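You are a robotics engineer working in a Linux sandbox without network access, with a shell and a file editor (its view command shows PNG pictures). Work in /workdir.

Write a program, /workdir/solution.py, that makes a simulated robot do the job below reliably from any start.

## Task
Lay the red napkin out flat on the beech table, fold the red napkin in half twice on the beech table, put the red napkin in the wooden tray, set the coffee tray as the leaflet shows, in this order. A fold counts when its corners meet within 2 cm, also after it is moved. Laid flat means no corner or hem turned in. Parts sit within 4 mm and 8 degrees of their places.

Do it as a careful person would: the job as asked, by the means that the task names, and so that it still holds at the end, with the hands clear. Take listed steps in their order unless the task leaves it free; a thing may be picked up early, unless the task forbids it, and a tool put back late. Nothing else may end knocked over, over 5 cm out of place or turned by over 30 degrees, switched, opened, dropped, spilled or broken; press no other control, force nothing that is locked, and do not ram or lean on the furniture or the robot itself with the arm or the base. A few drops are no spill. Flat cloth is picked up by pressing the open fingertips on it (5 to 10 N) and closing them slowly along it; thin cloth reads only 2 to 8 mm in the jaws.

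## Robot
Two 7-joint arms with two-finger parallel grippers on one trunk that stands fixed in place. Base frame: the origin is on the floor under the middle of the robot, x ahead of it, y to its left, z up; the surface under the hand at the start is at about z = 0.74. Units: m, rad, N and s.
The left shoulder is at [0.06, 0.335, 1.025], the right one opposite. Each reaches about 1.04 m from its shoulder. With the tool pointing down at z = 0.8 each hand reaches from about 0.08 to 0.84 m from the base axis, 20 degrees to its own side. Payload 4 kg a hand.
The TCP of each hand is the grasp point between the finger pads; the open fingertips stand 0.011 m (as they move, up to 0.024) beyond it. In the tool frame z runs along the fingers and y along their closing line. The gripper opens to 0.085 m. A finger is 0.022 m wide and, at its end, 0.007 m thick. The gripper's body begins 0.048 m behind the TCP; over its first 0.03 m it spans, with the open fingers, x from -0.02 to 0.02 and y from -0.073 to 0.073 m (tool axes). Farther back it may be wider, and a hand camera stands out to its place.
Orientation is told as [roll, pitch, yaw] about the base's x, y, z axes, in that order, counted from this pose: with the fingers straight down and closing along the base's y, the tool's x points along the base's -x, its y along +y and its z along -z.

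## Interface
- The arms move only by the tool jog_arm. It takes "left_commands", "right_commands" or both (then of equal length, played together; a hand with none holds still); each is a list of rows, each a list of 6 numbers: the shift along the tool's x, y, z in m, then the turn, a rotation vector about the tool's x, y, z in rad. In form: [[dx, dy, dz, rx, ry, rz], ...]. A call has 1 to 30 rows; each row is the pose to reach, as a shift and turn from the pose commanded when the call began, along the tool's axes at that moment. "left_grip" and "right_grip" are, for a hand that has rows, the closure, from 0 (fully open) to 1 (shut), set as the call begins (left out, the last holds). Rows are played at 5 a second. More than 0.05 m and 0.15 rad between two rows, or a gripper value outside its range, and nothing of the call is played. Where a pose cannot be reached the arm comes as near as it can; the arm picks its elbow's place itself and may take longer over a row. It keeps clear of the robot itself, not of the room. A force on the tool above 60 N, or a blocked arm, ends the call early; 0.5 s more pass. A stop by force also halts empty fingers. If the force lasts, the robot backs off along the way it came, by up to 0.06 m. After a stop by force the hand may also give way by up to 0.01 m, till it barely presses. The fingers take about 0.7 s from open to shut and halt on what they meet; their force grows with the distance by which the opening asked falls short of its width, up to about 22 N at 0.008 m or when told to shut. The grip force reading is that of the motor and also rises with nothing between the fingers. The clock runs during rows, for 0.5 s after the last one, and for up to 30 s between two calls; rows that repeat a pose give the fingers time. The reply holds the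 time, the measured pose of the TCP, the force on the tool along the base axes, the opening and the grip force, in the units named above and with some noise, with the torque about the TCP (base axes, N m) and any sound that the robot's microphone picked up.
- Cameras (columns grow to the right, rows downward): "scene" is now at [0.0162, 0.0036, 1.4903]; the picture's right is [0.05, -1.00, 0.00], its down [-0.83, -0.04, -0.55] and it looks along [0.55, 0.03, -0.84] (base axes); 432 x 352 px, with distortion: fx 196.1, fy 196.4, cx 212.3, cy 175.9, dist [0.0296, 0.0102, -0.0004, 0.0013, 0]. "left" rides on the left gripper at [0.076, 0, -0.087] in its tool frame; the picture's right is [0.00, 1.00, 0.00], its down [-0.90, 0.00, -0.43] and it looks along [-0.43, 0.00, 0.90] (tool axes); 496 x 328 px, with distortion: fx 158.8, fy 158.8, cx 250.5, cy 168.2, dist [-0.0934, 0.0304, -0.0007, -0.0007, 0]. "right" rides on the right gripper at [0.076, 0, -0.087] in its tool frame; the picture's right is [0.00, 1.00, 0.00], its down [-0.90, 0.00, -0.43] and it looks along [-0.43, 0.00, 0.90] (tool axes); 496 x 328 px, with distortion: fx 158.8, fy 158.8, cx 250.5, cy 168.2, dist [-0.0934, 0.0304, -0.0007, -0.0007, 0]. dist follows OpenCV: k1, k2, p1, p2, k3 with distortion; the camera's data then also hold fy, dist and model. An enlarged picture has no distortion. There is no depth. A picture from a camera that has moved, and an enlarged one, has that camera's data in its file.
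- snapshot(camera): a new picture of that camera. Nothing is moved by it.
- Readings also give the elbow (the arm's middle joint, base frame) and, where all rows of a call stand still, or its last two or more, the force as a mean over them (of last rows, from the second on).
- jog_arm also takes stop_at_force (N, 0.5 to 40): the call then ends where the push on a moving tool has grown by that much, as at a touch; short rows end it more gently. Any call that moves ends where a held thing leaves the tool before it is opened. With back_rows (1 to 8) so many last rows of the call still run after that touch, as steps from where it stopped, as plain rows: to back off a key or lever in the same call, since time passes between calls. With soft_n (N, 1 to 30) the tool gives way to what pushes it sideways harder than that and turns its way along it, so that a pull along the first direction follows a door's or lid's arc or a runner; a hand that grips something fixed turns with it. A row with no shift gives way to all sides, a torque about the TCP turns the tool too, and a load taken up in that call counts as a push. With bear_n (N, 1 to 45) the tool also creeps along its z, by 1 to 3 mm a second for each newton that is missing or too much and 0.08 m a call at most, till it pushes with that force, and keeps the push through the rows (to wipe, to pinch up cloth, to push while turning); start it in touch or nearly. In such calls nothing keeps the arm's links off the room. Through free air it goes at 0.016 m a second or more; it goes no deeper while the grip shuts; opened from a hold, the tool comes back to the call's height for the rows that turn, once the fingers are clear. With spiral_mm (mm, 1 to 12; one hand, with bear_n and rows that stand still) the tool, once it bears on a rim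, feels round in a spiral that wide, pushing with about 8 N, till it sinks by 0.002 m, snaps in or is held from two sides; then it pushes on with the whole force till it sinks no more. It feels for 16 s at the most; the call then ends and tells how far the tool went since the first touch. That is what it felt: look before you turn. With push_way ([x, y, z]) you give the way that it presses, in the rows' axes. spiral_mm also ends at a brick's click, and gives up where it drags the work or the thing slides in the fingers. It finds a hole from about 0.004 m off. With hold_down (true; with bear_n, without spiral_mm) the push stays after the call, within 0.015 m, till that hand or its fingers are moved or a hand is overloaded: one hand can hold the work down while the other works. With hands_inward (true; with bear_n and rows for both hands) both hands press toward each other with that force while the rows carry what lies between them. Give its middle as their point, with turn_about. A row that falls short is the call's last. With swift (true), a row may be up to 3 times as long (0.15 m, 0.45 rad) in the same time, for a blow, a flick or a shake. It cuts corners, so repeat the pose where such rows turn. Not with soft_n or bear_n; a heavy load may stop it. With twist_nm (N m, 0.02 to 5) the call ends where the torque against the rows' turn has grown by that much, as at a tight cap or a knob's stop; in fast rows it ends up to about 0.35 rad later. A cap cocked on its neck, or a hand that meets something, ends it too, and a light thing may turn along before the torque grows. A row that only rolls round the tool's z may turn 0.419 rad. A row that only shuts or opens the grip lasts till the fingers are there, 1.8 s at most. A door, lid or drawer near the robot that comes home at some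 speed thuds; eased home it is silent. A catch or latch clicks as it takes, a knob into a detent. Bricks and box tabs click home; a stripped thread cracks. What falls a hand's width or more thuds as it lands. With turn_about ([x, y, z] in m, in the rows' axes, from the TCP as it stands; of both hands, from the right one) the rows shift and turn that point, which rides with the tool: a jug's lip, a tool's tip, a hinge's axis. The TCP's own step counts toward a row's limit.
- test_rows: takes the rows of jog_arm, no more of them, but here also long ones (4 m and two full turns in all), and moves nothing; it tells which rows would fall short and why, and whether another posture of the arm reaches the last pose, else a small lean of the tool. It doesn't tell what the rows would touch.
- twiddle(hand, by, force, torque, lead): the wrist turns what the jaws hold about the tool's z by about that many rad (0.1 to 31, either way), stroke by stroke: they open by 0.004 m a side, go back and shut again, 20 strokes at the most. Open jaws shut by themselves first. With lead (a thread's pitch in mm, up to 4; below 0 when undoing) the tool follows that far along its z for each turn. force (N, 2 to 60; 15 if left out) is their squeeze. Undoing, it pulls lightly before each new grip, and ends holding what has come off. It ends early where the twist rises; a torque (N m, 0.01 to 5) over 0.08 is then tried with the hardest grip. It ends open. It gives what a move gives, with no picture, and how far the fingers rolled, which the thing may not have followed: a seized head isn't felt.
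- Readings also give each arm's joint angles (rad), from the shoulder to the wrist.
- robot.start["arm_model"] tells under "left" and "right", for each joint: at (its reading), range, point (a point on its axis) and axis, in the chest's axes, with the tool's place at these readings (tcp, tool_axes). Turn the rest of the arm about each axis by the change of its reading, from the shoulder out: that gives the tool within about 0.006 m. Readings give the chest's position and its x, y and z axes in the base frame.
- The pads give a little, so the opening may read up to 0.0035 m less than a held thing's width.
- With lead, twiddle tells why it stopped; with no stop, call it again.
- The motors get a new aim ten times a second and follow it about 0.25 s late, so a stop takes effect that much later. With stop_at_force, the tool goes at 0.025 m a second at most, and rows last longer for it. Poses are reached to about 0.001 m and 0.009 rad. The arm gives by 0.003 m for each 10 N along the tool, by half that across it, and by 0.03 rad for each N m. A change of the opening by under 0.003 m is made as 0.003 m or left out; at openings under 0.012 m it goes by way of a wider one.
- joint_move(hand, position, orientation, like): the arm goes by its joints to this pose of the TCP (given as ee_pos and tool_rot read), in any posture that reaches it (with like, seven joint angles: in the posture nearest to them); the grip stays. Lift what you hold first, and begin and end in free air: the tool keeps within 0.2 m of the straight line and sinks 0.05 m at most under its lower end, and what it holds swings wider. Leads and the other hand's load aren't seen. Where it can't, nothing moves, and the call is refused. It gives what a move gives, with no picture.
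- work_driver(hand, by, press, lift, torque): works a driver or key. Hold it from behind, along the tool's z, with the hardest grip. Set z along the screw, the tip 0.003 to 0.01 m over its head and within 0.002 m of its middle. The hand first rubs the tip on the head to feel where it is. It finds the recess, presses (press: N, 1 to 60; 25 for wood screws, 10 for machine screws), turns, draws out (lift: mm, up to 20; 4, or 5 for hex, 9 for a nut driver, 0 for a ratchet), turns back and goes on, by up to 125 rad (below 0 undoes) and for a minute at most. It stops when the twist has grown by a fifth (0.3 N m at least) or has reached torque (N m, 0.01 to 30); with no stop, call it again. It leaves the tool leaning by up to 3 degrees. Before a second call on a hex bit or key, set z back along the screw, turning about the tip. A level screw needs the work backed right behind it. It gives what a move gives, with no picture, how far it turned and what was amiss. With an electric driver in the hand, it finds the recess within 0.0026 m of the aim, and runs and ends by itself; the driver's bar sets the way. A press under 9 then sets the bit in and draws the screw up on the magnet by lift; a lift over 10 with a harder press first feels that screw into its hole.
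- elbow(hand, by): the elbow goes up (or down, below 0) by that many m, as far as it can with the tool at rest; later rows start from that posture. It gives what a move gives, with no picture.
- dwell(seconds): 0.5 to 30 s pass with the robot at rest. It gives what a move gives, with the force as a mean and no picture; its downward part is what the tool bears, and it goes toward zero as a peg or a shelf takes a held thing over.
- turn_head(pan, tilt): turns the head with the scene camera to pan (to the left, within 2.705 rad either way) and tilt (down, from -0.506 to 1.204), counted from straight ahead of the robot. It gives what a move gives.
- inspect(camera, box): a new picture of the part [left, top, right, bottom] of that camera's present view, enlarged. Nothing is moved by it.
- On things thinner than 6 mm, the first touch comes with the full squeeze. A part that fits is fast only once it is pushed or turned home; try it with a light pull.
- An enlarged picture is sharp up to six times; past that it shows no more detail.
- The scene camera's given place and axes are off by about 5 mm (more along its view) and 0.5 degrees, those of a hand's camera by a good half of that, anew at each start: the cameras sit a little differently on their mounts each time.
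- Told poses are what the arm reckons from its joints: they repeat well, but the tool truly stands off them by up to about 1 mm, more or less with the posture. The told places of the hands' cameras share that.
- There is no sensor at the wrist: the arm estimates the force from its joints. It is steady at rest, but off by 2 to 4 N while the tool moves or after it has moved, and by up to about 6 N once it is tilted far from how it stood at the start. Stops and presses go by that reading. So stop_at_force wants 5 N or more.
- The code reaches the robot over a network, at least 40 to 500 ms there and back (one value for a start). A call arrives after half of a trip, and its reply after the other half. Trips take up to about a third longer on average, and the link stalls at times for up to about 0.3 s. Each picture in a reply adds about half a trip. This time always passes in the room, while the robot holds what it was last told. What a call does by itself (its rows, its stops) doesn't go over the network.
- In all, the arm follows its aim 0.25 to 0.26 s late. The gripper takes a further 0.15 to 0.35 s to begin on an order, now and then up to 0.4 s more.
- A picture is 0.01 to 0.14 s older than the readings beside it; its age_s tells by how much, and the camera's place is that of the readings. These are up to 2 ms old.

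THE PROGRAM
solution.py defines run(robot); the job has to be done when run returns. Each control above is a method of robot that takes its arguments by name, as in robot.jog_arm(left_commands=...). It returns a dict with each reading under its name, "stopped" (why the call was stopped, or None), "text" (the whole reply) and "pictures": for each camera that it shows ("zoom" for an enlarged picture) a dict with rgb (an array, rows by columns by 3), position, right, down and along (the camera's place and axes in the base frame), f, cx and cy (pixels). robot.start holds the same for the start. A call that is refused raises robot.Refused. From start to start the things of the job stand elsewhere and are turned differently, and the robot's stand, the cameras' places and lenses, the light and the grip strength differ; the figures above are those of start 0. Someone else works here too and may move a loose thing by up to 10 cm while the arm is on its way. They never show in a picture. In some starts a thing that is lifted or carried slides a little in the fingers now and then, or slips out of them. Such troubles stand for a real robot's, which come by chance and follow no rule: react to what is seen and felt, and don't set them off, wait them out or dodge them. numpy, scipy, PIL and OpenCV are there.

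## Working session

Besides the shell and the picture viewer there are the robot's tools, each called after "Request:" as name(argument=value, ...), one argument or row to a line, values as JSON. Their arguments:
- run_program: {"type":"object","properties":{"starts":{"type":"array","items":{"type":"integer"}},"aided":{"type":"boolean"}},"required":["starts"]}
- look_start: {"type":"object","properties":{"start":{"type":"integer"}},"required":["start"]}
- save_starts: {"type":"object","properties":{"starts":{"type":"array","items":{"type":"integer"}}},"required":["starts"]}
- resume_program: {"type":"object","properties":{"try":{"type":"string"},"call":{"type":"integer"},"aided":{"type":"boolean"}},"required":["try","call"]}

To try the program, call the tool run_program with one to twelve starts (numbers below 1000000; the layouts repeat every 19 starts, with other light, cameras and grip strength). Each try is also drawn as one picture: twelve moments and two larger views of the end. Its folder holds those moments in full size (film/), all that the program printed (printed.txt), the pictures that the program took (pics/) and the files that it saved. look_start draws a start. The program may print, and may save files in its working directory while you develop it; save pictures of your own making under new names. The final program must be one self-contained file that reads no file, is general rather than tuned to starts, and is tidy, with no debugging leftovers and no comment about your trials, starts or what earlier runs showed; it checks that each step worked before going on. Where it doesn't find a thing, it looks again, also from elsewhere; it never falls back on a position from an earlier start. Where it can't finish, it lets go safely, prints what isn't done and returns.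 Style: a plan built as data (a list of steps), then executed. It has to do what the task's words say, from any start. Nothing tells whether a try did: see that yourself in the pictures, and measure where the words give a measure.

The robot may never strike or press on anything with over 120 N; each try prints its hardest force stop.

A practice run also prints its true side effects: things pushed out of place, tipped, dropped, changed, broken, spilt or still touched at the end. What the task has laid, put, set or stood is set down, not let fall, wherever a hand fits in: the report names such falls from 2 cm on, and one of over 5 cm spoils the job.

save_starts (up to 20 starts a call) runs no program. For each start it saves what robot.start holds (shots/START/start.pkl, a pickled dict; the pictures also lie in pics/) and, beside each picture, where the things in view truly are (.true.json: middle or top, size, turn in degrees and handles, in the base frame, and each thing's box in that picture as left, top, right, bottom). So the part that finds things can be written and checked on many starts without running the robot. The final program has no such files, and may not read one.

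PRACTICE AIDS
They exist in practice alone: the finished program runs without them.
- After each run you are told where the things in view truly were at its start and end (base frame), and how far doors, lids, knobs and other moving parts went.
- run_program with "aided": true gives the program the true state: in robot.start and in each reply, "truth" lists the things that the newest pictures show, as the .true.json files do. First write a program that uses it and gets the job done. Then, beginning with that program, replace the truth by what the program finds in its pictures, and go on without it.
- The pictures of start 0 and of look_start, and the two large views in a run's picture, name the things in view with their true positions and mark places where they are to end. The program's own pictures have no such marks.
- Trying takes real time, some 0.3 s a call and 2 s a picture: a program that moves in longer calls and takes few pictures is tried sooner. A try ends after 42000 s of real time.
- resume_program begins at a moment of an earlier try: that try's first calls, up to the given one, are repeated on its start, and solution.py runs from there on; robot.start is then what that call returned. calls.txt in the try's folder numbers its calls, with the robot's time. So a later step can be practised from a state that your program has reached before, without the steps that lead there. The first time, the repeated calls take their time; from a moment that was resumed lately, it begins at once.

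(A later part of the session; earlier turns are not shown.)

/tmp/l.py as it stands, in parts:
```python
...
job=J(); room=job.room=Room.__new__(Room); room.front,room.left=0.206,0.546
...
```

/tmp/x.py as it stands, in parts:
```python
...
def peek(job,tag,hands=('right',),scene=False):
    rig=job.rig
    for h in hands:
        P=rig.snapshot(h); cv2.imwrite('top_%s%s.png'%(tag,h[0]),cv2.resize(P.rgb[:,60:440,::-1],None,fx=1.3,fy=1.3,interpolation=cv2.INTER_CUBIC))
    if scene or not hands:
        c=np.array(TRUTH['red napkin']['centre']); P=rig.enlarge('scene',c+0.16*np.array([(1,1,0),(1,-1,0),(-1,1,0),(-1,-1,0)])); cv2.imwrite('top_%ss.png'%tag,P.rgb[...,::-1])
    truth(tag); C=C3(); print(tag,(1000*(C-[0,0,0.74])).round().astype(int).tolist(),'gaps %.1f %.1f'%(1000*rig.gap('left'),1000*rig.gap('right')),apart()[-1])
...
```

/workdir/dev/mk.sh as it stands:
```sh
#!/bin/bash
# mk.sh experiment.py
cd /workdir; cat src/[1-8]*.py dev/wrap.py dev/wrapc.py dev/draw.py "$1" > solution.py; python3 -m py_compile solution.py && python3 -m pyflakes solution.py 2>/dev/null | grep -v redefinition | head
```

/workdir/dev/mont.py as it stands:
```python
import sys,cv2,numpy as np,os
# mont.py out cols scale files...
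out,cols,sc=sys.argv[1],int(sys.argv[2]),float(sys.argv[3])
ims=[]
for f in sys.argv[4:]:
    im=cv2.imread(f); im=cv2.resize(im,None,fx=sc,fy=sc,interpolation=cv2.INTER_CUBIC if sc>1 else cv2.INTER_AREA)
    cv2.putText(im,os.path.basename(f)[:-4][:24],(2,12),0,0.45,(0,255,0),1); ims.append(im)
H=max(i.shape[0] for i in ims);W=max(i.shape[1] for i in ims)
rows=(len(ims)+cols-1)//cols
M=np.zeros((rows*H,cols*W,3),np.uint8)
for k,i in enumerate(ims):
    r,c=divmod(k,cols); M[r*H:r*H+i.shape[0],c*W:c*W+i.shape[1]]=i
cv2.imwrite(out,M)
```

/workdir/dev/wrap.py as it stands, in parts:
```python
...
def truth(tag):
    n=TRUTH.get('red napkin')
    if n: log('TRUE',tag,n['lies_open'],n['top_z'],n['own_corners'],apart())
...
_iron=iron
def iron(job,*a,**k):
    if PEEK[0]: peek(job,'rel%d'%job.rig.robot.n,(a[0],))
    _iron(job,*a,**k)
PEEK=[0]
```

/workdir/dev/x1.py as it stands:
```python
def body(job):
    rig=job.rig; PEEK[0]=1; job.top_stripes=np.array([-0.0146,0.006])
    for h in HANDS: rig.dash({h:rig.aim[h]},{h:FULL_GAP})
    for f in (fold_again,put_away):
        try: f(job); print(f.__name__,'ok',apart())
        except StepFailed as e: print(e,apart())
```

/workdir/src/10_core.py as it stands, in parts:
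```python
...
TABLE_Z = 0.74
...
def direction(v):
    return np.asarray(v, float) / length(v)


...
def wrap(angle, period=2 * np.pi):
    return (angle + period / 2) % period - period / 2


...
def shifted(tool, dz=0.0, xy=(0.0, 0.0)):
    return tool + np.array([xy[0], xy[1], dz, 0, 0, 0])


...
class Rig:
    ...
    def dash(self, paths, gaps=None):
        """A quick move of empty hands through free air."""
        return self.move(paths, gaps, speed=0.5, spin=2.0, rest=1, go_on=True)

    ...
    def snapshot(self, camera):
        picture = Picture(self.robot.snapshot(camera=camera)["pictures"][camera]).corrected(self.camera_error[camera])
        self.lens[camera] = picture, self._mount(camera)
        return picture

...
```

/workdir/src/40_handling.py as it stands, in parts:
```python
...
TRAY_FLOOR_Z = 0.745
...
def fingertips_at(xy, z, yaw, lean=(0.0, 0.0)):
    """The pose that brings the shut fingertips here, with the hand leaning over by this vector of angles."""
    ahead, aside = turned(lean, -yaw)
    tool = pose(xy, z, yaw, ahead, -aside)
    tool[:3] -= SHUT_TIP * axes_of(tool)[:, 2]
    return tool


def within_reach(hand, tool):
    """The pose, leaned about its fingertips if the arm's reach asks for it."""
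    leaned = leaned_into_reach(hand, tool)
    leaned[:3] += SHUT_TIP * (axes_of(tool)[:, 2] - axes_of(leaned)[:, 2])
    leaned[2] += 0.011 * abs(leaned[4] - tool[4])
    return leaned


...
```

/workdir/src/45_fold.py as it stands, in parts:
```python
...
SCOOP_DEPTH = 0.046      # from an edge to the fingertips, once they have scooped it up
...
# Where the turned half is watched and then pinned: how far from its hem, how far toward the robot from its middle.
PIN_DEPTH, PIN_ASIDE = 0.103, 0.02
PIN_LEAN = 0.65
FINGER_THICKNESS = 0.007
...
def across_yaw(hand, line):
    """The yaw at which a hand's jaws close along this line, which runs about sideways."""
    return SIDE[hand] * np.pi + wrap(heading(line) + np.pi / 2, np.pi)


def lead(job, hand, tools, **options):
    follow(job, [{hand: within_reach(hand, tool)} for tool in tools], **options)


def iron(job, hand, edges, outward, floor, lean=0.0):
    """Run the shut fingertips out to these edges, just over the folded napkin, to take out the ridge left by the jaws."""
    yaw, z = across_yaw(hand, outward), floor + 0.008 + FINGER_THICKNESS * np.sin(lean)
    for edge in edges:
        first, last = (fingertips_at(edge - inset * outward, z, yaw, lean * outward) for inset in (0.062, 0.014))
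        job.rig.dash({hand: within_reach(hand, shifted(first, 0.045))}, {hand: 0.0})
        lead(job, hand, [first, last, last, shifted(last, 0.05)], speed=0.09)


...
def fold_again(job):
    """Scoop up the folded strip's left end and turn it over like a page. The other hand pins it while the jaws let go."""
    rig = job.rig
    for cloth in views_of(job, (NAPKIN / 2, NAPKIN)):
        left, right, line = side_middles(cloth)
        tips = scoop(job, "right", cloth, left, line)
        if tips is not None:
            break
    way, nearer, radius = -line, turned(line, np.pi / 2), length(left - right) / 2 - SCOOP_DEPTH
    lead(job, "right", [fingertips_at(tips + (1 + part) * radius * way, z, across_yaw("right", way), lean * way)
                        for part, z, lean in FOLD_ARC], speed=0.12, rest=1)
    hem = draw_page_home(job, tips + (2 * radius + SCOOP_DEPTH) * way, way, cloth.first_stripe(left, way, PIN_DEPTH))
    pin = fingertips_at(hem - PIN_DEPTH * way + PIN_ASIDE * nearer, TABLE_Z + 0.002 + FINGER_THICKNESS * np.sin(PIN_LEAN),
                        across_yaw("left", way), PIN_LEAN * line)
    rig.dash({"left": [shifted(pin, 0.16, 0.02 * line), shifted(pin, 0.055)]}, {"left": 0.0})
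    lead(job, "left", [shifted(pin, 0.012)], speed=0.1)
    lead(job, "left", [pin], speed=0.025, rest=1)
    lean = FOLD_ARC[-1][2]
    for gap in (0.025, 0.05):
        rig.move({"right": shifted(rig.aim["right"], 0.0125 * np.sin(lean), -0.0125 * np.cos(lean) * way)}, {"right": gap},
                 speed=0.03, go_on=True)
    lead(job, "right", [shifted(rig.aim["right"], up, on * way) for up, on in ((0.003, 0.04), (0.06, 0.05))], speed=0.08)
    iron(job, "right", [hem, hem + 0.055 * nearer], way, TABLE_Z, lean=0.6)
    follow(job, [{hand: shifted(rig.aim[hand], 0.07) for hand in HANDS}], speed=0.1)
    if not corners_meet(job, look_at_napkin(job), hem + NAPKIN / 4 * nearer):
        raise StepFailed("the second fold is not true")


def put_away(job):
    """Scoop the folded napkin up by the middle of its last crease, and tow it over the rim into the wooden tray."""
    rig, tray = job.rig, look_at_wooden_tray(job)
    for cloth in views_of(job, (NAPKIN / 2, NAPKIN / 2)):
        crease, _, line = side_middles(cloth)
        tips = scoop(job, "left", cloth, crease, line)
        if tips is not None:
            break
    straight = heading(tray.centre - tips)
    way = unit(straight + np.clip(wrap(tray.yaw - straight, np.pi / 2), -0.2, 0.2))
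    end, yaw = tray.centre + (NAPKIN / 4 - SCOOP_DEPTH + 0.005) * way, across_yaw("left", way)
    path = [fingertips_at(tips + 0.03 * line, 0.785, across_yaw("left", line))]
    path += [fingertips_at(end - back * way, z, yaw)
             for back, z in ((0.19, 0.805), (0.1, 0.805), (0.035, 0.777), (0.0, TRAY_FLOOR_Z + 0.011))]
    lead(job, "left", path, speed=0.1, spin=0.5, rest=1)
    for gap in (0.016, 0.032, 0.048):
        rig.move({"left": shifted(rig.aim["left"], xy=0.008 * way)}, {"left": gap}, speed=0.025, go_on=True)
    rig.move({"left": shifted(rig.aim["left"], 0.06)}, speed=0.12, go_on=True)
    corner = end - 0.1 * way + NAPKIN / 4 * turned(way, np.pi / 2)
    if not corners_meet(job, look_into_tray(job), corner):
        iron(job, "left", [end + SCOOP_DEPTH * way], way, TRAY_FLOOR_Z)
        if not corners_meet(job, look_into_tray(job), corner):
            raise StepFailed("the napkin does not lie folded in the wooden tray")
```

```bash
cd /workdir; d=$(ls -d runs/* | tail -1); echo $d; ls $d; cut -c1-330 $d/log.txt
```

```text
runs/034_start33
calls.txt
film
film.png
log.txt
pics
printed.txt
solution.py
top_01.png
top_02.png
top_03.png
top_04.png
top_rel25r.png
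START 1798728443.6478841
#1 snapshot scene
#2 jog_ 2 {'swift': True,'left_grip': 0.0} t 143.7  L [.42,.299,1.018] [0,-.01,1.57] F[0,0,.0] gap 0.0851 q[.5,.2,.4,1.8,-.1,1.2,1.6]
#3 jog_ 2 {'swift': True,'right_grip': 0.0} t 145.4  R [.421,-.29,1.018] [0,0,-1.57] F[0,0,.0] gap 0.0851 q[-.8,.4,-1.3,1.7,.4,1.3,1.0]
#4 jog_ 4 {'swift': True} t 146.8  L [.42,.4,1.03] [0,0,1.57] F[-1.0,0,3.0] gap 0.0851 q[.2,.2,.5,1.7,-.1,1.3,1.9] R [.42,-.42,1.03] [0,0,-1.57] F[-2.0,1.0,2.0] gap 0.0851 q[-1.2,.5,-1.4,1.7,.5,1.4,1.3]
#5 join 0 {'hand': 'left','position': [.42,.4,1.05],'orientation': [0,0,1.5707963267948966]} t 150.1  L [.42,.4,1.05] [0,0,1.57] F[-1.0,0,1.0] gap 0.0851 q[-.5,.2,-.4,1.7,.1,1.3,1.7]
#6 inspect scene
LOOK 01 call 6 t 150.1 area 0.508 hem 0.97 sides [.15,.294,.148,.294] bulge 0.004 blunt [1,3,2,0] corners [([.428,.147],.94,0),([.281,.148],.87,0),([.285,-.147],.87,1),([.432,-.146],.93,1)]
TRUE 01 0.52 0.751 [[.286,-.15,.741],[.286,-.15,.743],[.283,.146,.742],[.283,.145,.741]] [0,1,295,295,296,296]
TAKE {'right': ('fold',[.352,.129],-179,.054)}
#7 jog_ 10 {'swift': True,'right_grip': 0.36} t 154.2  R [.352,.13,.864] [.05,0,-3.13] F[-1.0,1.0,.0] gap 0.0545 q[.9,.8,-.3,1.3,.3,1.1,-1.2]
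#8 snapshot right
  like 0.97
NEAR True {'right': [3.0,-2.0]}
#9 jog_ 5 {} t 155.8  R [.355,.128,.763] [.05,0,-3.13] F[0,2.0,1.0] gap 0.0545 q[.9,.9,-.3,1.4,.3,.9,-1.2]
#10 jog_ 5 {'bear_n': 8} t 157.3  R [.355,.129,.76] [.04,0,-3.13] F[-1.0,1.0,7.0] gap 0.0551 q[.9,.9,-.3,1.4,.3,.9,-1.2]
#11 jog_ 3 {'bear_n': 8,'right_grip': 0.58} t 158.5  R [.355,.124,.764] [.04,0,-3.13] F[0,6.0,8.0] gap 0.0373 q[.9,.9,-.3,1.5,.3,.9,-1.2]
#12 jog_ 3 {'bear_n': 8,'right_grip': 0.79} t 160.2  R [.356,.111,.765] [.05,0,-3.13] F[0,2.0,10.0] gap 0.0172 q[.8,.9,-.3,1.5,.3,.8,-1.2]
#13 jog_ 3 {'bear_n': 8,'right_grip': 1.0} t 161.3  R [.356,.103,.765] [.05,0,-3.13] F[1.0,3.0,9.0] gap 0.0083 q[.8,.9,-.3,1.5,.3,.8,-1.2]
#14 jog_ 16 {} t 165.1  R [.358,-.119,.772] [-.81,0,-3.13] F[1.0,-2.0,-.0] gap 0.0033 q[-.7,1.2,-.9,2.3,.3,0,-.1]
#15 jog_ 5 {'swift': True,'left_grip': 0.0} t 167.9  L [.358,.017,1.03] [0,0,1.59] F[-2.0,2.0,2.0] gap 0.0851 q[.3,.4,-.7,1.5,.3,1.3,.5]
#16 snapshot left
#17 inspect left
SHORT 18.7
#18 jog_ 3 {} t 169.2  R [.359,-.138,.771] [-.81,0,-3.13] F[0,-1.0,-.0] gap 0.0033 q[-.7,1.2,-.9,2.3,.3,.1,-.1]
#19 inspect left
SHORT 1.3
HEM [.359,-.149] [.359,-.152]
TRUE page 0.25 0.78 [[.286,-.153,.741],[.286,-.155,.744],[.289,-.13,.774],[.297,-.105,.769]] [2,23,25,26,49,51]
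#20 jog_ 8 {'swift': True,'left_grip': 1.0} t 172.2  L [.339,-.034,.82] [.65,0,-3.12] F[-1.0,-1.0,2.0] gap 0.0 q[-.1,.9,-.9,2.2,-.8,-.1,.3]
#21 jog_ 3 {} t 174.1  L [.339,-.035,.777] [.65,0,-3.12] F[-2.0,2.0,1.0] gap 0.0 q[-.1,1.0,-.9,2.2,-.7,-.3,.3]
#22 jog_ 4 {} t 175.5  L [.339,-.035,.765] [.65,0,-3.12] F[-1.0,1.0,2.0] gap 0.0 q[-.1,1.1,-.9,2.2,-.7,-.3,.3]
#23 jog_ 3 {'right_grip': 0.71} t 176.7  R [.358,-.129,.781] [-.82,0,-3.13] F[1.0,-2.0,-1.0] gap 0.0251 q[-.7,1.2,-.9,2.3,.3,.1,-.1]
#24 jog_ 3 {'right_grip': 0.41} t 177.8  R [.358,-.12,.79] [-.82,0,-3.13] F[1.0,-2.0,-1.0] gap 0.0505 q[-.7,1.1,-.9,2.3,.2,.1,-.1]
#25 jog_ 7 {} t 179.8  R [.359,-.171,.849] [-.81,0,-3.13] F[0,-2.0,.0] gap 0.0505 q[-1.0,1.0,-1.1,2.3,.2,.3,-.1]
#26 snapshot right
TRUE rel25 0.25 0.756 [[.285,-.153,.741],[.285,-.155,.744],[.291,-.158,.747],[.292,-.149,.756]] [2,6,7,8,9,9]
#27 jog_ 2 {'swift': True,'right_grip': 1.0} t 181.1  R [.359,-.104,.817] [-.6,0,-3.12] F[0,-2.0,.0] gap 0.0 q[-.5,.8,-.9,2.3,.2,.1,-.3]
#28 jog_ 10 {} t 183.7  R [.359,-.152,.822] [-.6,0,-3.12] F[0,-1.0,-.0] gap 0.0 q[-.7,.8,-1.0,2.3,.3,.2,-.3]
#29 jog_ 2 {'swift': True,'right_grip': 1.0} t 184.7  R [.304,-.106,.818] [-.6,-.03,-3.12] F[1.0,-2.0,.0] gap 0.0 q[-.5,.8,-.9,2.4,.2,0,-.4]
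#30 jog_ 10 {} t 187.2  R [.305,-.154,.823] [-.6,-.06,-3.12] F[0,-2.0,-1.0] gap 0.0 q[-.7,.8,-1.0,2.4,.2,.2,-.3]
#31 jog_ 4 {} t 188.6  L [.338,-.035,.836] [.65,0,-3.12] F[0,3.0,2.0] gap 0.0 q[0,.8,-.9,2.2,-.8,-.1,.2] R [.305,-.154,.892] [-.6,-.06,-3.12] F[1.0,-2.0,-.0] gap 0.0 q[-.9,.7,-1.3,2.3,.1,.4,-.4]
#32 jog_ 9 {'swift': True} t 193.7  L [.419,.4,1.029] [0,0,1.58] F[1.0,-1.0,.0] gap 0.0 q[-.5,.2,-.4,1.7,.1,1.2,1.7] R [.422,-.42,1.029] [0,0,-1.57] F[-1.0,1.0,1.0] gap 0.0 q[-1.2,.8,-1.7,1.7,.8,1.6,1.0]
#33 inspect scene
LOOK 02 call 33 t 193.7 area 0.256 hem 0.60 sides [.151,.148,.149,.146] bulge 0.006 blunt [4,5,9,-2] corners [([.441,-.148],.86,1)]
TRUE 02 0.26 0.758 [[.29,-.169,.741],[.29,-.171,.742],[.296,-.174,.743],[.305,-.175,.754]] [2,6,7,9,15,16]
SHORT [8.9,.1]
#34 jog_ 2 {'swift': True} t 194.9  L [.374,.448,1.06] [0,0,1.58] F[1.0,0,.0] gap 0.0 q[-.7,.1,-.3,1.7,0,1.3,1.9]
#35 snapshot left
#36 jog_ 4 {'swift': True} t 196.7  L [.419,.4,1.029] [0,0,1.58] F[0,-1.0,1.0] gap 0.0 q[-.5,.2,-.4,1.7,.1,1.2,1.7]
#37 inspect scene
LOOK 03 call 37 t 196.7 area 0.256 hem 0.60 sides [.152,.148,.149,.146] bulge 0.005 blunt [5,5,9,-2] corners [([.441,-.148],.86,1)]
TRUE 03 0.26 0.758 [[.29,-.169,.741],[.29,-.171,.742],[.296,-.174,.743],[.305,-.175,.754]] [2,6,7,9,15,16]
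TAKE {'left': ('fold',[.345,-.033],189,.054)}
#38 jog_ 11 {'swift': True,'left_grip': 0.36} t 200.6  L [.345,-.033,.865] [.05,0,-2.99] F[-1.0,0,1.0] gap 0.0541 q[1.1,.6,.4,1.8,-.3,.8,-.8]
#39 snapshot left
  like 0.93
NEAR True {'left': [-4.0,-4.0]}
#40 jog_ 5 {} t 202.2  L [.342,-.036,.766] [.05,0,-2.99] F[0,0,.0] gap 0.0541 q[1.1,.7,.3,1.9,-.4,.6,-.7]
#41 jog_ 5 {'bear_n': 8} t 203.8  L [.342,-.036,.762] [.05,0,-2.99] F[-1.0,0,8.0] gap 0.0545 q[1.1,.7,.3,1.9,-.4,.6,-.7]
#42 jog_ 3 {'bear_n': 8,'left_grip': 0.58} t 205.1  L [.344,-.045,.764] [.05,0,-2.98] F[0,2.0,9.0] gap 0.0356 q[1.1,.7,.3,1.8,-.4,.6,-.7]
#43 jog_ 3 {'bear_n': 8,'left_grip': 0.79} t 206.7  L [.346,-.055,.765] [.05,0,-2.99] F[0,1.0,8.0] gap 0.0172 q[1.1,.8,.3,1.8,-.4,.6,-.7]
#44 jog_ 3 {'bear_n': 8,'left_grip': 1.0} t 208.4  L [.346,-.064,.766] [.05,0,-2.98] F[-1.0,4.0,10.0] gap 0.0069 q[1.1,.8,.3,1.8,-.4,.6,-.8]
#45 jog_ 30 {} t 214.9  L [.383,.42,.778] [0,0,2.89] F[-2.0,0,2.0] gap 0.0063 q[-.2,.6,.1,2.2,-.2,.4,.7]
#46 jog_ 2 {'left_grip': 0.81} t 216.4  L [.386,.427,.778] [0,0,2.89] F[-1.0,0,2.0] gap 0.0155 q[-.2,.6,.1,2.2,-.2,.4,.7]
#47 jog_ 2 {'left_grip': 0.62} t 217.8  L [.388,.435,.778] [0,0,2.89] F[-1.0,-2.0,1.0] gap 0.0317 q[-.2,.6,.1,2.2,-.2,.4,.7]
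#48 jog_ 2 {'left_grip': 0.44} t 219.3  L [.39,.442,.778] [0,0,2.89] F[-1.0,-1.0,1.0] gap 0.0485 q[-.2,.6,.1,2.2,-.2,.4,.7]
#49 jog_ 3 {} t 220.4  L [.39,.443,.838] [0,0,2.89] F[0,1.0,1.0] gap 0.0485 q[-.2,.4,.2,2.1,-.1,.6,.7]
#50 jog_ 5 {'swift': True} t 222.4  L [.376,.448,1.057] [0,0,1.56] F[-1.0,0,2.0] gap 0.0485 q[-.9,.1,-.6,1.7,.1,1.3,1.9]
#51 snapshot left
#52 inspect left
INTO 04 call 52 t 222.4 area 0.254 hem 0.39 sides [.151,.144,.149,.146] bulge 0.004 blunt [4,2,3,1] corners [([.324,.483],.83,1)]
TRUE 04 0.26 0.767 [[.296,.341,.747],[.294,.343,.748],[.298,.339,.749],[.302,.341,.757]] [2,2,4,5,6,8]
SHORT [4.1,1.6]
END 1798729275.9529958
```

```bash
cd /workdir; d=runs/034_start33; python3 dev/mont.py /tmp/m0.png 3 1.0 $d/top_rel25r.png $d/top_02.png $d/top_04.png
```

```text
(no output)
```

View /tmp/m0.png

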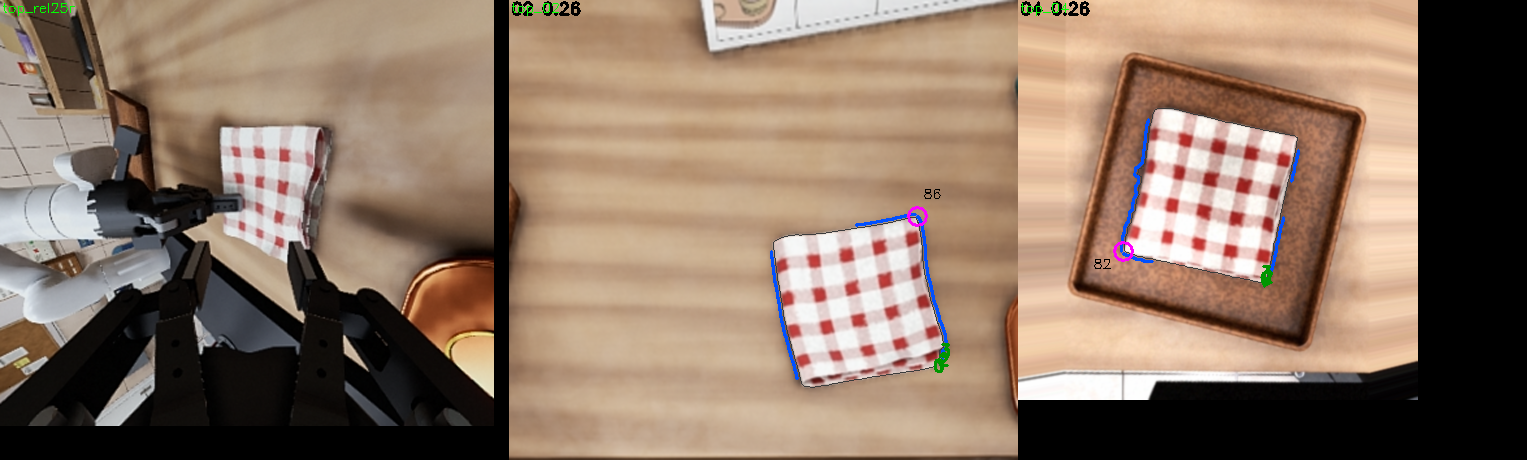

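```bash
cd /workdir; python3 - <<'E'
import re
p='src/45_fold.py'; s=open(p).read()
s=s.replace('''def iron(job, hand, edges, outward, floor, lean=0.0):
    """Run the shut fingertips out to these edges, just over the folded napkin, to take out the ridge left by the jaws."""
    yaw, z = across_yaw(hand, outward), floor + 0.008 + FINGER_THICKNESS * np.sin(lean)
    for edge in edges:
        first, last = (fingertips_at(edge - inset * outward, z, yaw, lean * outward) for inset in (0.062, 0.014))
        job.rig.dash({hand: within_reach(hand, shifted(first, 0.045))}, {hand: 0.0})
        lead(job, hand, [first, last, last, shifted(last, 0.05)], speed=0.09)
''','''def iron(job, hand, edge, outward, floor, lean=0.0):
    """Run the shut fingertips out to this edge, just over the folded napkin, to take out the ridge left by the jaws."""
    yaw, z = across_yaw(hand, outward), floor + 0.009 + FINGER_THICKNESS * np.sin(lean)
    first, last = (fingertips_at(edge - inset * outward, z, yaw, lean * outward) for inset in (0.062, 0.014))
    job.rig.dash({hand: within_reach(hand, shifted(first, 0.045))}, {hand: 0.0})
    lead(job, hand, [first, last, last, shifted(last, 0.05)], speed=0.09)
''')
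s=s.replace('iron(job, "right", [hem, hem + 0.055 * nearer], way, TABLE_Z, lean=0.6)','iron(job, "right", hem + PIN_ASIDE * nearer, way, TABLE_Z, lean=0.6)')
s=s.replace('iron(job, "left", [end + SCOOP_DEPTH * way], way, TRAY_FLOOR_Z)','iron(job, "left", end + SCOOP_DEPTH * way, way, TRAY_FLOOR_Z)')
open(p,'w').write(s)
p='dev/wrap.py'; s=open(p).read()
s=s.replace('''    _iron(job,*a,**k)
''','''    else: job.rig.snapshot(a[0]); truth('rel')
    _iron(job,*a,**k)
    if PEEK[0]: peek(job,'ironed%d'%job.rig.robot.n,(a[0],))
''')
open(p,'w').write(s)
E
cat dev/x0.py dev/x1.py > /tmp/x.py; dev/mk.sh /tmp/x.py
```

```text
(no output)
```

Request:
resume_program(
  try="017_start33",
  call=85,
  aided=true,
)

```text
start 33: the program ran to its end; ended at 222 s after 52 calls; force stops 0; side effects: guest basket was pushed out of place; picture: runs/035_start33/film.png
truly, at the start (base frame, m): red napkin middle [0.363, -0.114, 0.758], its own corners [[0.373, -0.104, 0.741], [0.487, -0.116, 0.742], [0.338, -0.164, 0.773], [0.219, -0.091, 0.741]], 27% lying open; beech table top [0.6, -0.07, 0.74], turned -90.0 degrees; wooden tray inside top [0.376, 0.291, 0.745], turned -103.0 degrees; copper coffee tray middle [0.303, -0.367, 0.745], turned -84.0 degrees; coffee saucer middle [0.543, -0.323, 0.754], turned -75.0 degrees; small water tumbler middle [0.443, -0.32, 0.78], turned -75.0 degrees; brass sweet dish middle [0.468, -0.398, 0.757], turned -75.0 degrees; lemon cologne bottle middle [0.502, -0.451, 0.784], turned -75.0 degrees; guest cup middle [0.618, -0.442, 0.772], turned -17.0 degrees; domed dish lid middle [0.498, -0.513, 0.767], turned -75.0 degrees; crockery tray middle [0.526, -0.402, 0.744], turned -75.0 degrees; coffee tray leaflet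 middle [0.737, -0.135, 0.873], turned -81.0 degrees; wooden tray middle [0.376, 0.291, 0.754], turned -103.0 degrees
truly, at the end (base frame, m): red napkin middle [0.373, 0.378, 0.75], its own corners [[0.292, 0.32, 0.748], [0.291, 0.322, 0.75], [0.297, 0.318, 0.752], [0.295, 0.336, 0.755]], 25% lying open; beech table top [0.6, -0.07, 0.74], turned -90.0 degrees; wooden tray inside top [0.375, 0.388, 0.745], turned -103.0 degrees; copper coffee tray middle [0.303, -0.367, 0.745], turned -84.0 degrees; coffee saucer middle [0.543, -0.323, 0.754], turned -75.0 degrees; small water tumbler middle [0.443, -0.32, 0.78], turned -75.0 degrees; brass sweet dish middle [0.468, -0.398, 0.757], turned -75.0 degrees; lemon cologne bottle middle [0.502, -0.451, 0.784], turned -75.0 degrees; guest cup middle [0.618, -0.442, 0.772], turned -17.0 degrees; domed dish lid middle [0.498, -0.513, 0.767], turned -75.0 degrees; crockery tray middle [0.526, -0.402, 0.744], turned -75.0 degrees; wooden tray middle [0.375, 0.388, 0.754], turned -103.0 degrees
rel26 [[284, -155, 1], [284, -156, 3], [291, -162, 7], [286, -151, 14]] gaps 0.0 50.5 12
ironed29 [[284, -155, 1], [284, -156, 3], [291, -162, 6], [286, -151, 13]] gaps 0.0 0.0 12
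fold_again ok [1, 4, 5, 9, 9, 12]
put_away ok [2, 5, 7, 14, 16, 18]
```

```bash
cd /workdir; d=$(ls -d runs/* | tail -1); echo $d; grep -E "TRUE|SHORT|HEM|LOOK|INTO" $d/log.txt | cut -c1-250;  python3 dev/mont.py /tmp/m0.png 4 0.9 $d/top_rel*r.png $d/top_iron*r.png $d/top_02.png $d/top_04.png
```

```text
runs/035_start33
LOOK 01 call 6 t 150.1 area 0.508 hem 0.97 sides [.15,.294,.148,.294] bulge 0.004 blunt [1,2,2,0] corners [([.428,.147],.94,0),([.281,.148],.86,0),([.285,-.146],.87,1),([.432,-.147],.92,1)]
TRUE 01 0.52 0.751 [[.286,-.15,.741],[.286,-.15,.743],[.283,.146,.742],[.283,.145,.741]] [0,1,295,295,296,296]
SHORT 22.6
SHORT 4.1
HEM [.359,-.149] [.359,-.154]
TRUE page 0.25 0.775 [[.284,-.155,.741],[.284,-.157,.744],[.29,-.132,.775],[.292,-.12,.775]] [2,12,23,25,35,37]
TRUE rel26 0.25 0.759 [[.284,-.155,.741],[.284,-.156,.743],[.291,-.162,.747],[.286,-.151,.754]] [1,4,5,9,9,12]
TRUE ironed29 0.25 0.758 [[.284,-.155,.741],[.284,-.156,.743],[.291,-.162,.746],[.286,-.151,.753]] [1,4,5,9,9,12]
LOOK 02 call 33 t 192.4 area 0.257 hem 0.40 sides [.15,.151,.148,.143] bulge 0.004 blunt [1,3,5,-2] corners [([.282,-.006],.74,1)]
TRUE 02 0.25 0.758 [[.284,-.155,.741],[.284,-.156,.743],[.291,-.162,.746],[.286,-.151,.753]] [1,4,5,9,9,12]
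SHORT [2.6,5.8]
LOOK 03 call 37 t 196.0 area 0.258 hem 0.40 sides [.15,.151,.149,.144] bulge 0.004 blunt [1,3,5,-2] corners [([.282,-.006],.73,1)]
TRUE 03 0.25 0.758 [[.284,-.155,.741],[.284,-.156,.743],[.291,-.162,.746],[.286,-.151,.753]] [1,4,5,9,9,12]
INTO 04 call 52 t 221.6 area 0.250 hem 0.21 sides [.147,.149,.148,.141] bulge 0.003 blunt [3,0,3,3] corners []
TRUE 04 0.25 0.768 [[.292,.32,.748],[.291,.322,.75],[.297,.318,.752],[.295,.336,.755]] [2,5,7,14,16,18]
SHORT [1.1,13.9]
```

View /tmp/m0.png

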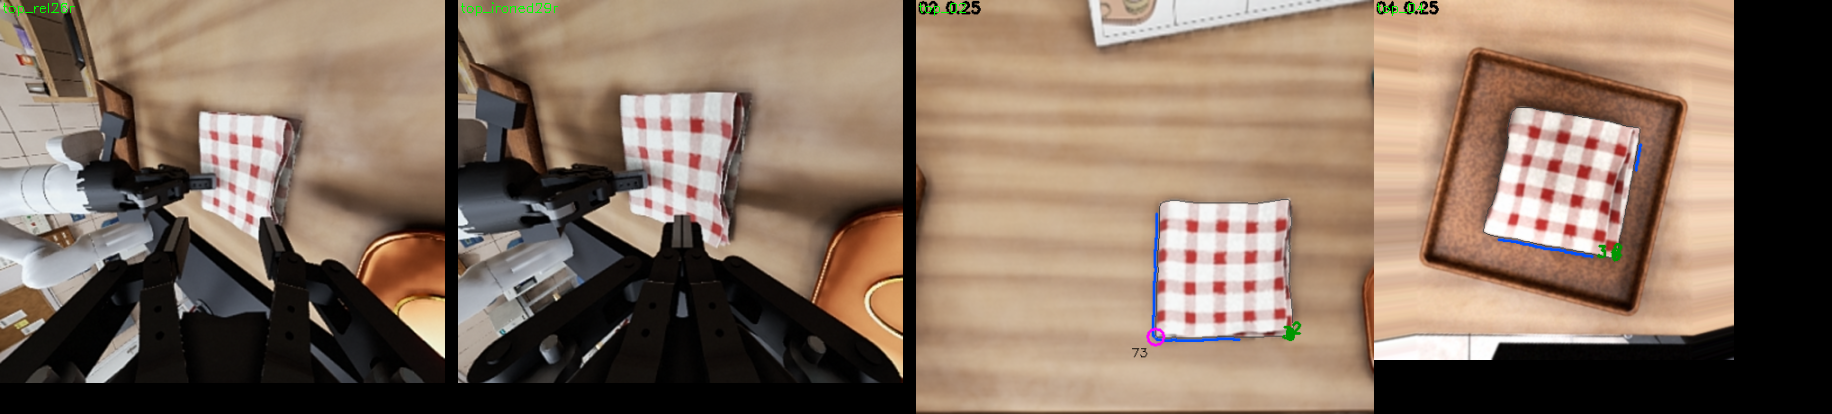

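```bash
cd /workdir; python3 - <<'E'
p='src/45_fold.py'; s=open(p).read()
s=s.replace('floor + 0.009 + FINGER','floor + 0.0065 + FINGER')
s=s.replace('''    iron(job, "right", hem + PIN_ASIDE * nearer, way, TABLE_Z, lean=0.6)
''','''    for edge in (hem, hem + 0.056 * nearer):
        iron(job, "right", edge, direction(edge - pinned), TABLE_Z, lean=0.6)
''')
s=s.replace('''    pin = fingertips_at(hem - PIN_DEPTH * way + PIN_ASIDE * nearer, TABLE_Z + 0.002 + FINGER_THICKNESS * np.sin(PIN_LEAN),
                        across_yaw("left", way), PIN_LEAN * line)
''','''    pinned = hem - PIN_DEPTH * way + PIN_ASIDE * nearer
    pin = fingertips_at(pinned, TABLE_Z + 0.001 + FINGER_THICKNESS * np.sin(PIN_LEAN), across_yaw("left", way), PIN_LEAN * line)
''')
s=s.replace('PIN_DEPTH, PIN_ASIDE = 0.103, 0.02','PIN_DEPTH, PIN_ASIDE = 0.103, 0.028')
open(p,'w').write(s)
E
cat dev/x0.py dev/x1.py > /tmp/x.py; dev/mk.sh /tmp/x.py
```

```text
(no output)
```

Request:
resume_program(
  try="017_start33",
  call=85,
  aided=true,
)

```text
start 33: the program ran to its end; ended at 233 s after 62 calls; force stops 0; side effects: guest basket was pushed out of place; picture: runs/036_start33/film.png
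truly, at the start (base frame, m): red napkin middle [0.363, -0.114, 0.758], its own corners [[0.373, -0.104, 0.741], [0.487, -0.116, 0.742], [0.338, -0.164, 0.773], [0.219, -0.091, 0.741]], 27% lying open; beech table top [0.6, -0.07, 0.74], turned -90.0 degrees; wooden tray inside top [0.376, 0.291, 0.745], turned -103.0 degrees; copper coffee tray middle [0.303, -0.367, 0.745], turned -84.0 degrees; coffee saucer middle [0.543, -0.323, 0.754], turned -75.0 degrees; small water tumbler middle [0.443, -0.32, 0.78], turned -75.0 degrees; brass sweet dish middle [0.468, -0.398, 0.757], turned -75.0 degrees; lemon cologne bottle middle [0.502, -0.451, 0.784], turned -75.0 degrees; guest cup middle [0.618, -0.442, 0.772], turned -17.0 degrees; domed dish lid middle [0.498, -0.513, 0.767], turned -75.0 degrees; crockery tray middle [0.526, -0.402, 0.744], turned -75.0 degrees; coffee tray leaflet middle [0.737, -0.135, 0.873], turned -81.0 degrees; wooden tray middle [0.376, 0.291, 0.754], turned -103.0 degrees
truly, at the end (base frame, m): red napkin middle [0.38, 0.386, 0.749], its own corners [[0.299, 0.323, 0.748], [0.298, 0.324, 0.75], [0.308, 0.317, 0.753], [0.305, 0.356, 0.751]], 28% lying open; beech table top [0.6, -0.07, 0.74], turned -90.0 degrees; wooden tray inside top [0.375, 0.388, 0.745], turned -103.0 degrees; copper coffee tray middle [0.303, -0.367, 0.745], turned -84.0 degrees; coffee saucer middle [0.543, -0.323, 0.754], turned -75.0 degrees; small water tumbler middle [0.443, -0.32, 0.78], turned -75.0 degrees; brass sweet dish middle [0.468, -0.398, 0.757], turned -75.0 degrees; lemon cologne bottle middle [0.502, -0.451, 0.784], turned -75.0 degrees; guest cup middle [0.618, -0.442, 0.772], turned -17.0 degrees; domed dish lid middle [0.498, -0.513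, 0.767], turned -75.0 degrees; crockery tray middle [0.526, -0.402, 0.744], turned -75.0 degrees; wooden tray middle [0.375, 0.388, 0.754], turned -103.0 degrees
rel25 [[285, -148, 1], [285, -150, 2], [298, -165, 5], [294, -149, 8]] gaps 0.0 50.5 21
ironed28 [[285, -148, 1], [285, -150, 2], [298, -165, 3], [293, -149, 7]] gaps 0.0 0.0 21
rel29 [[285, -148, 1], [285, -150, 2], [298, -165, 3], [293, -149, 7]] gaps 0.0 0.0 21
ironed32 [[285, -148, 1], [285, -150, 2], [298, -165, 3], [293, -149, 7]] gaps 0.0 0.0 21
fold_again ok [2, 8, 8, 15, 19, 21]
rel55 [[296, 315, 7], [295, 316, 10], [304, 307, 14], [301, 335, 12]] gaps 47.9 0.0 28
ironed58 [[299, 323, 8], [298, 324, 10], [308, 317, 13], [305, 356, 11]] gaps 0.0 0.0 39
the napkin does not lie folded in the wooden tray [1, 10, 12, 32, 33, 39]
```

```bash
cd /workdir; d=$(ls -d runs/* | tail -1); echo $d; grep -E "TRUE|SHORT|HEM|LOOK|INTO" $d/log.txt | cut -c1-250;  python3 dev/mont.py /tmp/m0.png 3 1.0 $d/top_rel*r.png $d/top_iron*r.png $d/top_02.png $d/top_04.png
```

```text
runs/036_start33
LOOK 01 call 6 t 150.1 area 0.508 hem 0.97 sides [.15,.294,.148,.294] bulge 0.003 blunt [1,2,2,0] corners [([.428,.147],.94,0),([.281,.148],.85,0),([.285,-.146],.87,1),([.433,-.147],.92,1)]
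TRUE 01 0.52 0.751 [[.286,-.15,.741],[.286,-.15,.743],[.283,.146,.742],[.283,.145,.741]] [0,1,295,295,296,296]
SHORT 15.5
SHORT -1.3
HEM [.359,-.15] [.359,-.148]
TRUE page 0.25 0.786 [[.286,-.149,.741],[.286,-.15,.743],[.298,-.131,.782],[.311,-.098,.786]] [1,21,22,35,56,57]
TRUE rel25 0.25 0.761 [[.285,-.148,.741],[.285,-.15,.742],[.298,-.165,.745],[.294,-.149,.748]] [2,9,9,16,19,21]
TRUE ironed28 0.26 0.761 [[.285,-.148,.741],[.285,-.15,.742],[.298,-.165,.743],[.293,-.149,.747]] [2,8,8,16,19,21]
TRUE rel29 0.26 0.761 [[.285,-.148,.741],[.285,-.15,.742],[.298,-.165,.743],[.293,-.149,.747]] [2,8,8,16,19,21]
TRUE ironed32 0.26 0.761 [[.285,-.148,.741],[.285,-.15,.742],[.298,-.165,.743],[.293,-.149,.747]] [2,8,8,16,19,21]
LOOK 02 call 36 t 195.5 area 0.261 hem 0.34 sides [.149,.155,.149,.145] bulge 0.011 blunt [-1,6,8,-1] corners []
TRUE 02 0.26 0.759 [[.285,-.148,.741],[.285,-.15,.742],[.298,-.165,.742],[.293,-.15,.747]] [2,8,8,15,19,21]
SHORT [8.6,9.4]
LOOK 03 call 40 t 199.2 area 0.261 hem 0.35 sides [.15,.155,.149,.145] bulge 0.010 blunt [-1,6,8,-1] corners []
TRUE 03 0.26 0.759 [[.285,-.148,.741],[.285,-.15,.742],[.298,-.165,.742],[.293,-.15,.747]] [2,8,8,15,19,21]
INTO 04 call 55 t 225.3 area 0.255 hem 0.32 sides [.142,.152,.149,.148] bulge 0.006 blunt [2,-2,4,2] corners []
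TRUE 04 0.25 0.774 [[.296,.315,.747],[.295,.316,.75],[.304,.307,.754],[.301,.335,.752]] [1,11,12,19,20,28]
SHORT [1.2,25.6]
TRUE rel55 0.25 0.774 [[.296,.315,.747],[.295,.316,.75],[.304,.307,.754],[.301,.335,.752]] [1,11,12,19,20,28]
TRUE ironed58 0.28 0.777 [[.299,.323,.748],[.298,.324,.75],[.308,.317,.753],[.305,.356,.751]] [1,10,12,32,33,39]
INTO 05 call 62 t 232.7 area 0.272 hem 0.33 sides [.144,.166,.148,.157] bulge 0.007 blunt [8,5,3,1] corners []
TRUE 05 0.28 0.777 [[.299,.323,.748],[.298,.324,.75],[.308,.317,.753],[.305,.356,.751]] [1,10,12,32,33,39]
```

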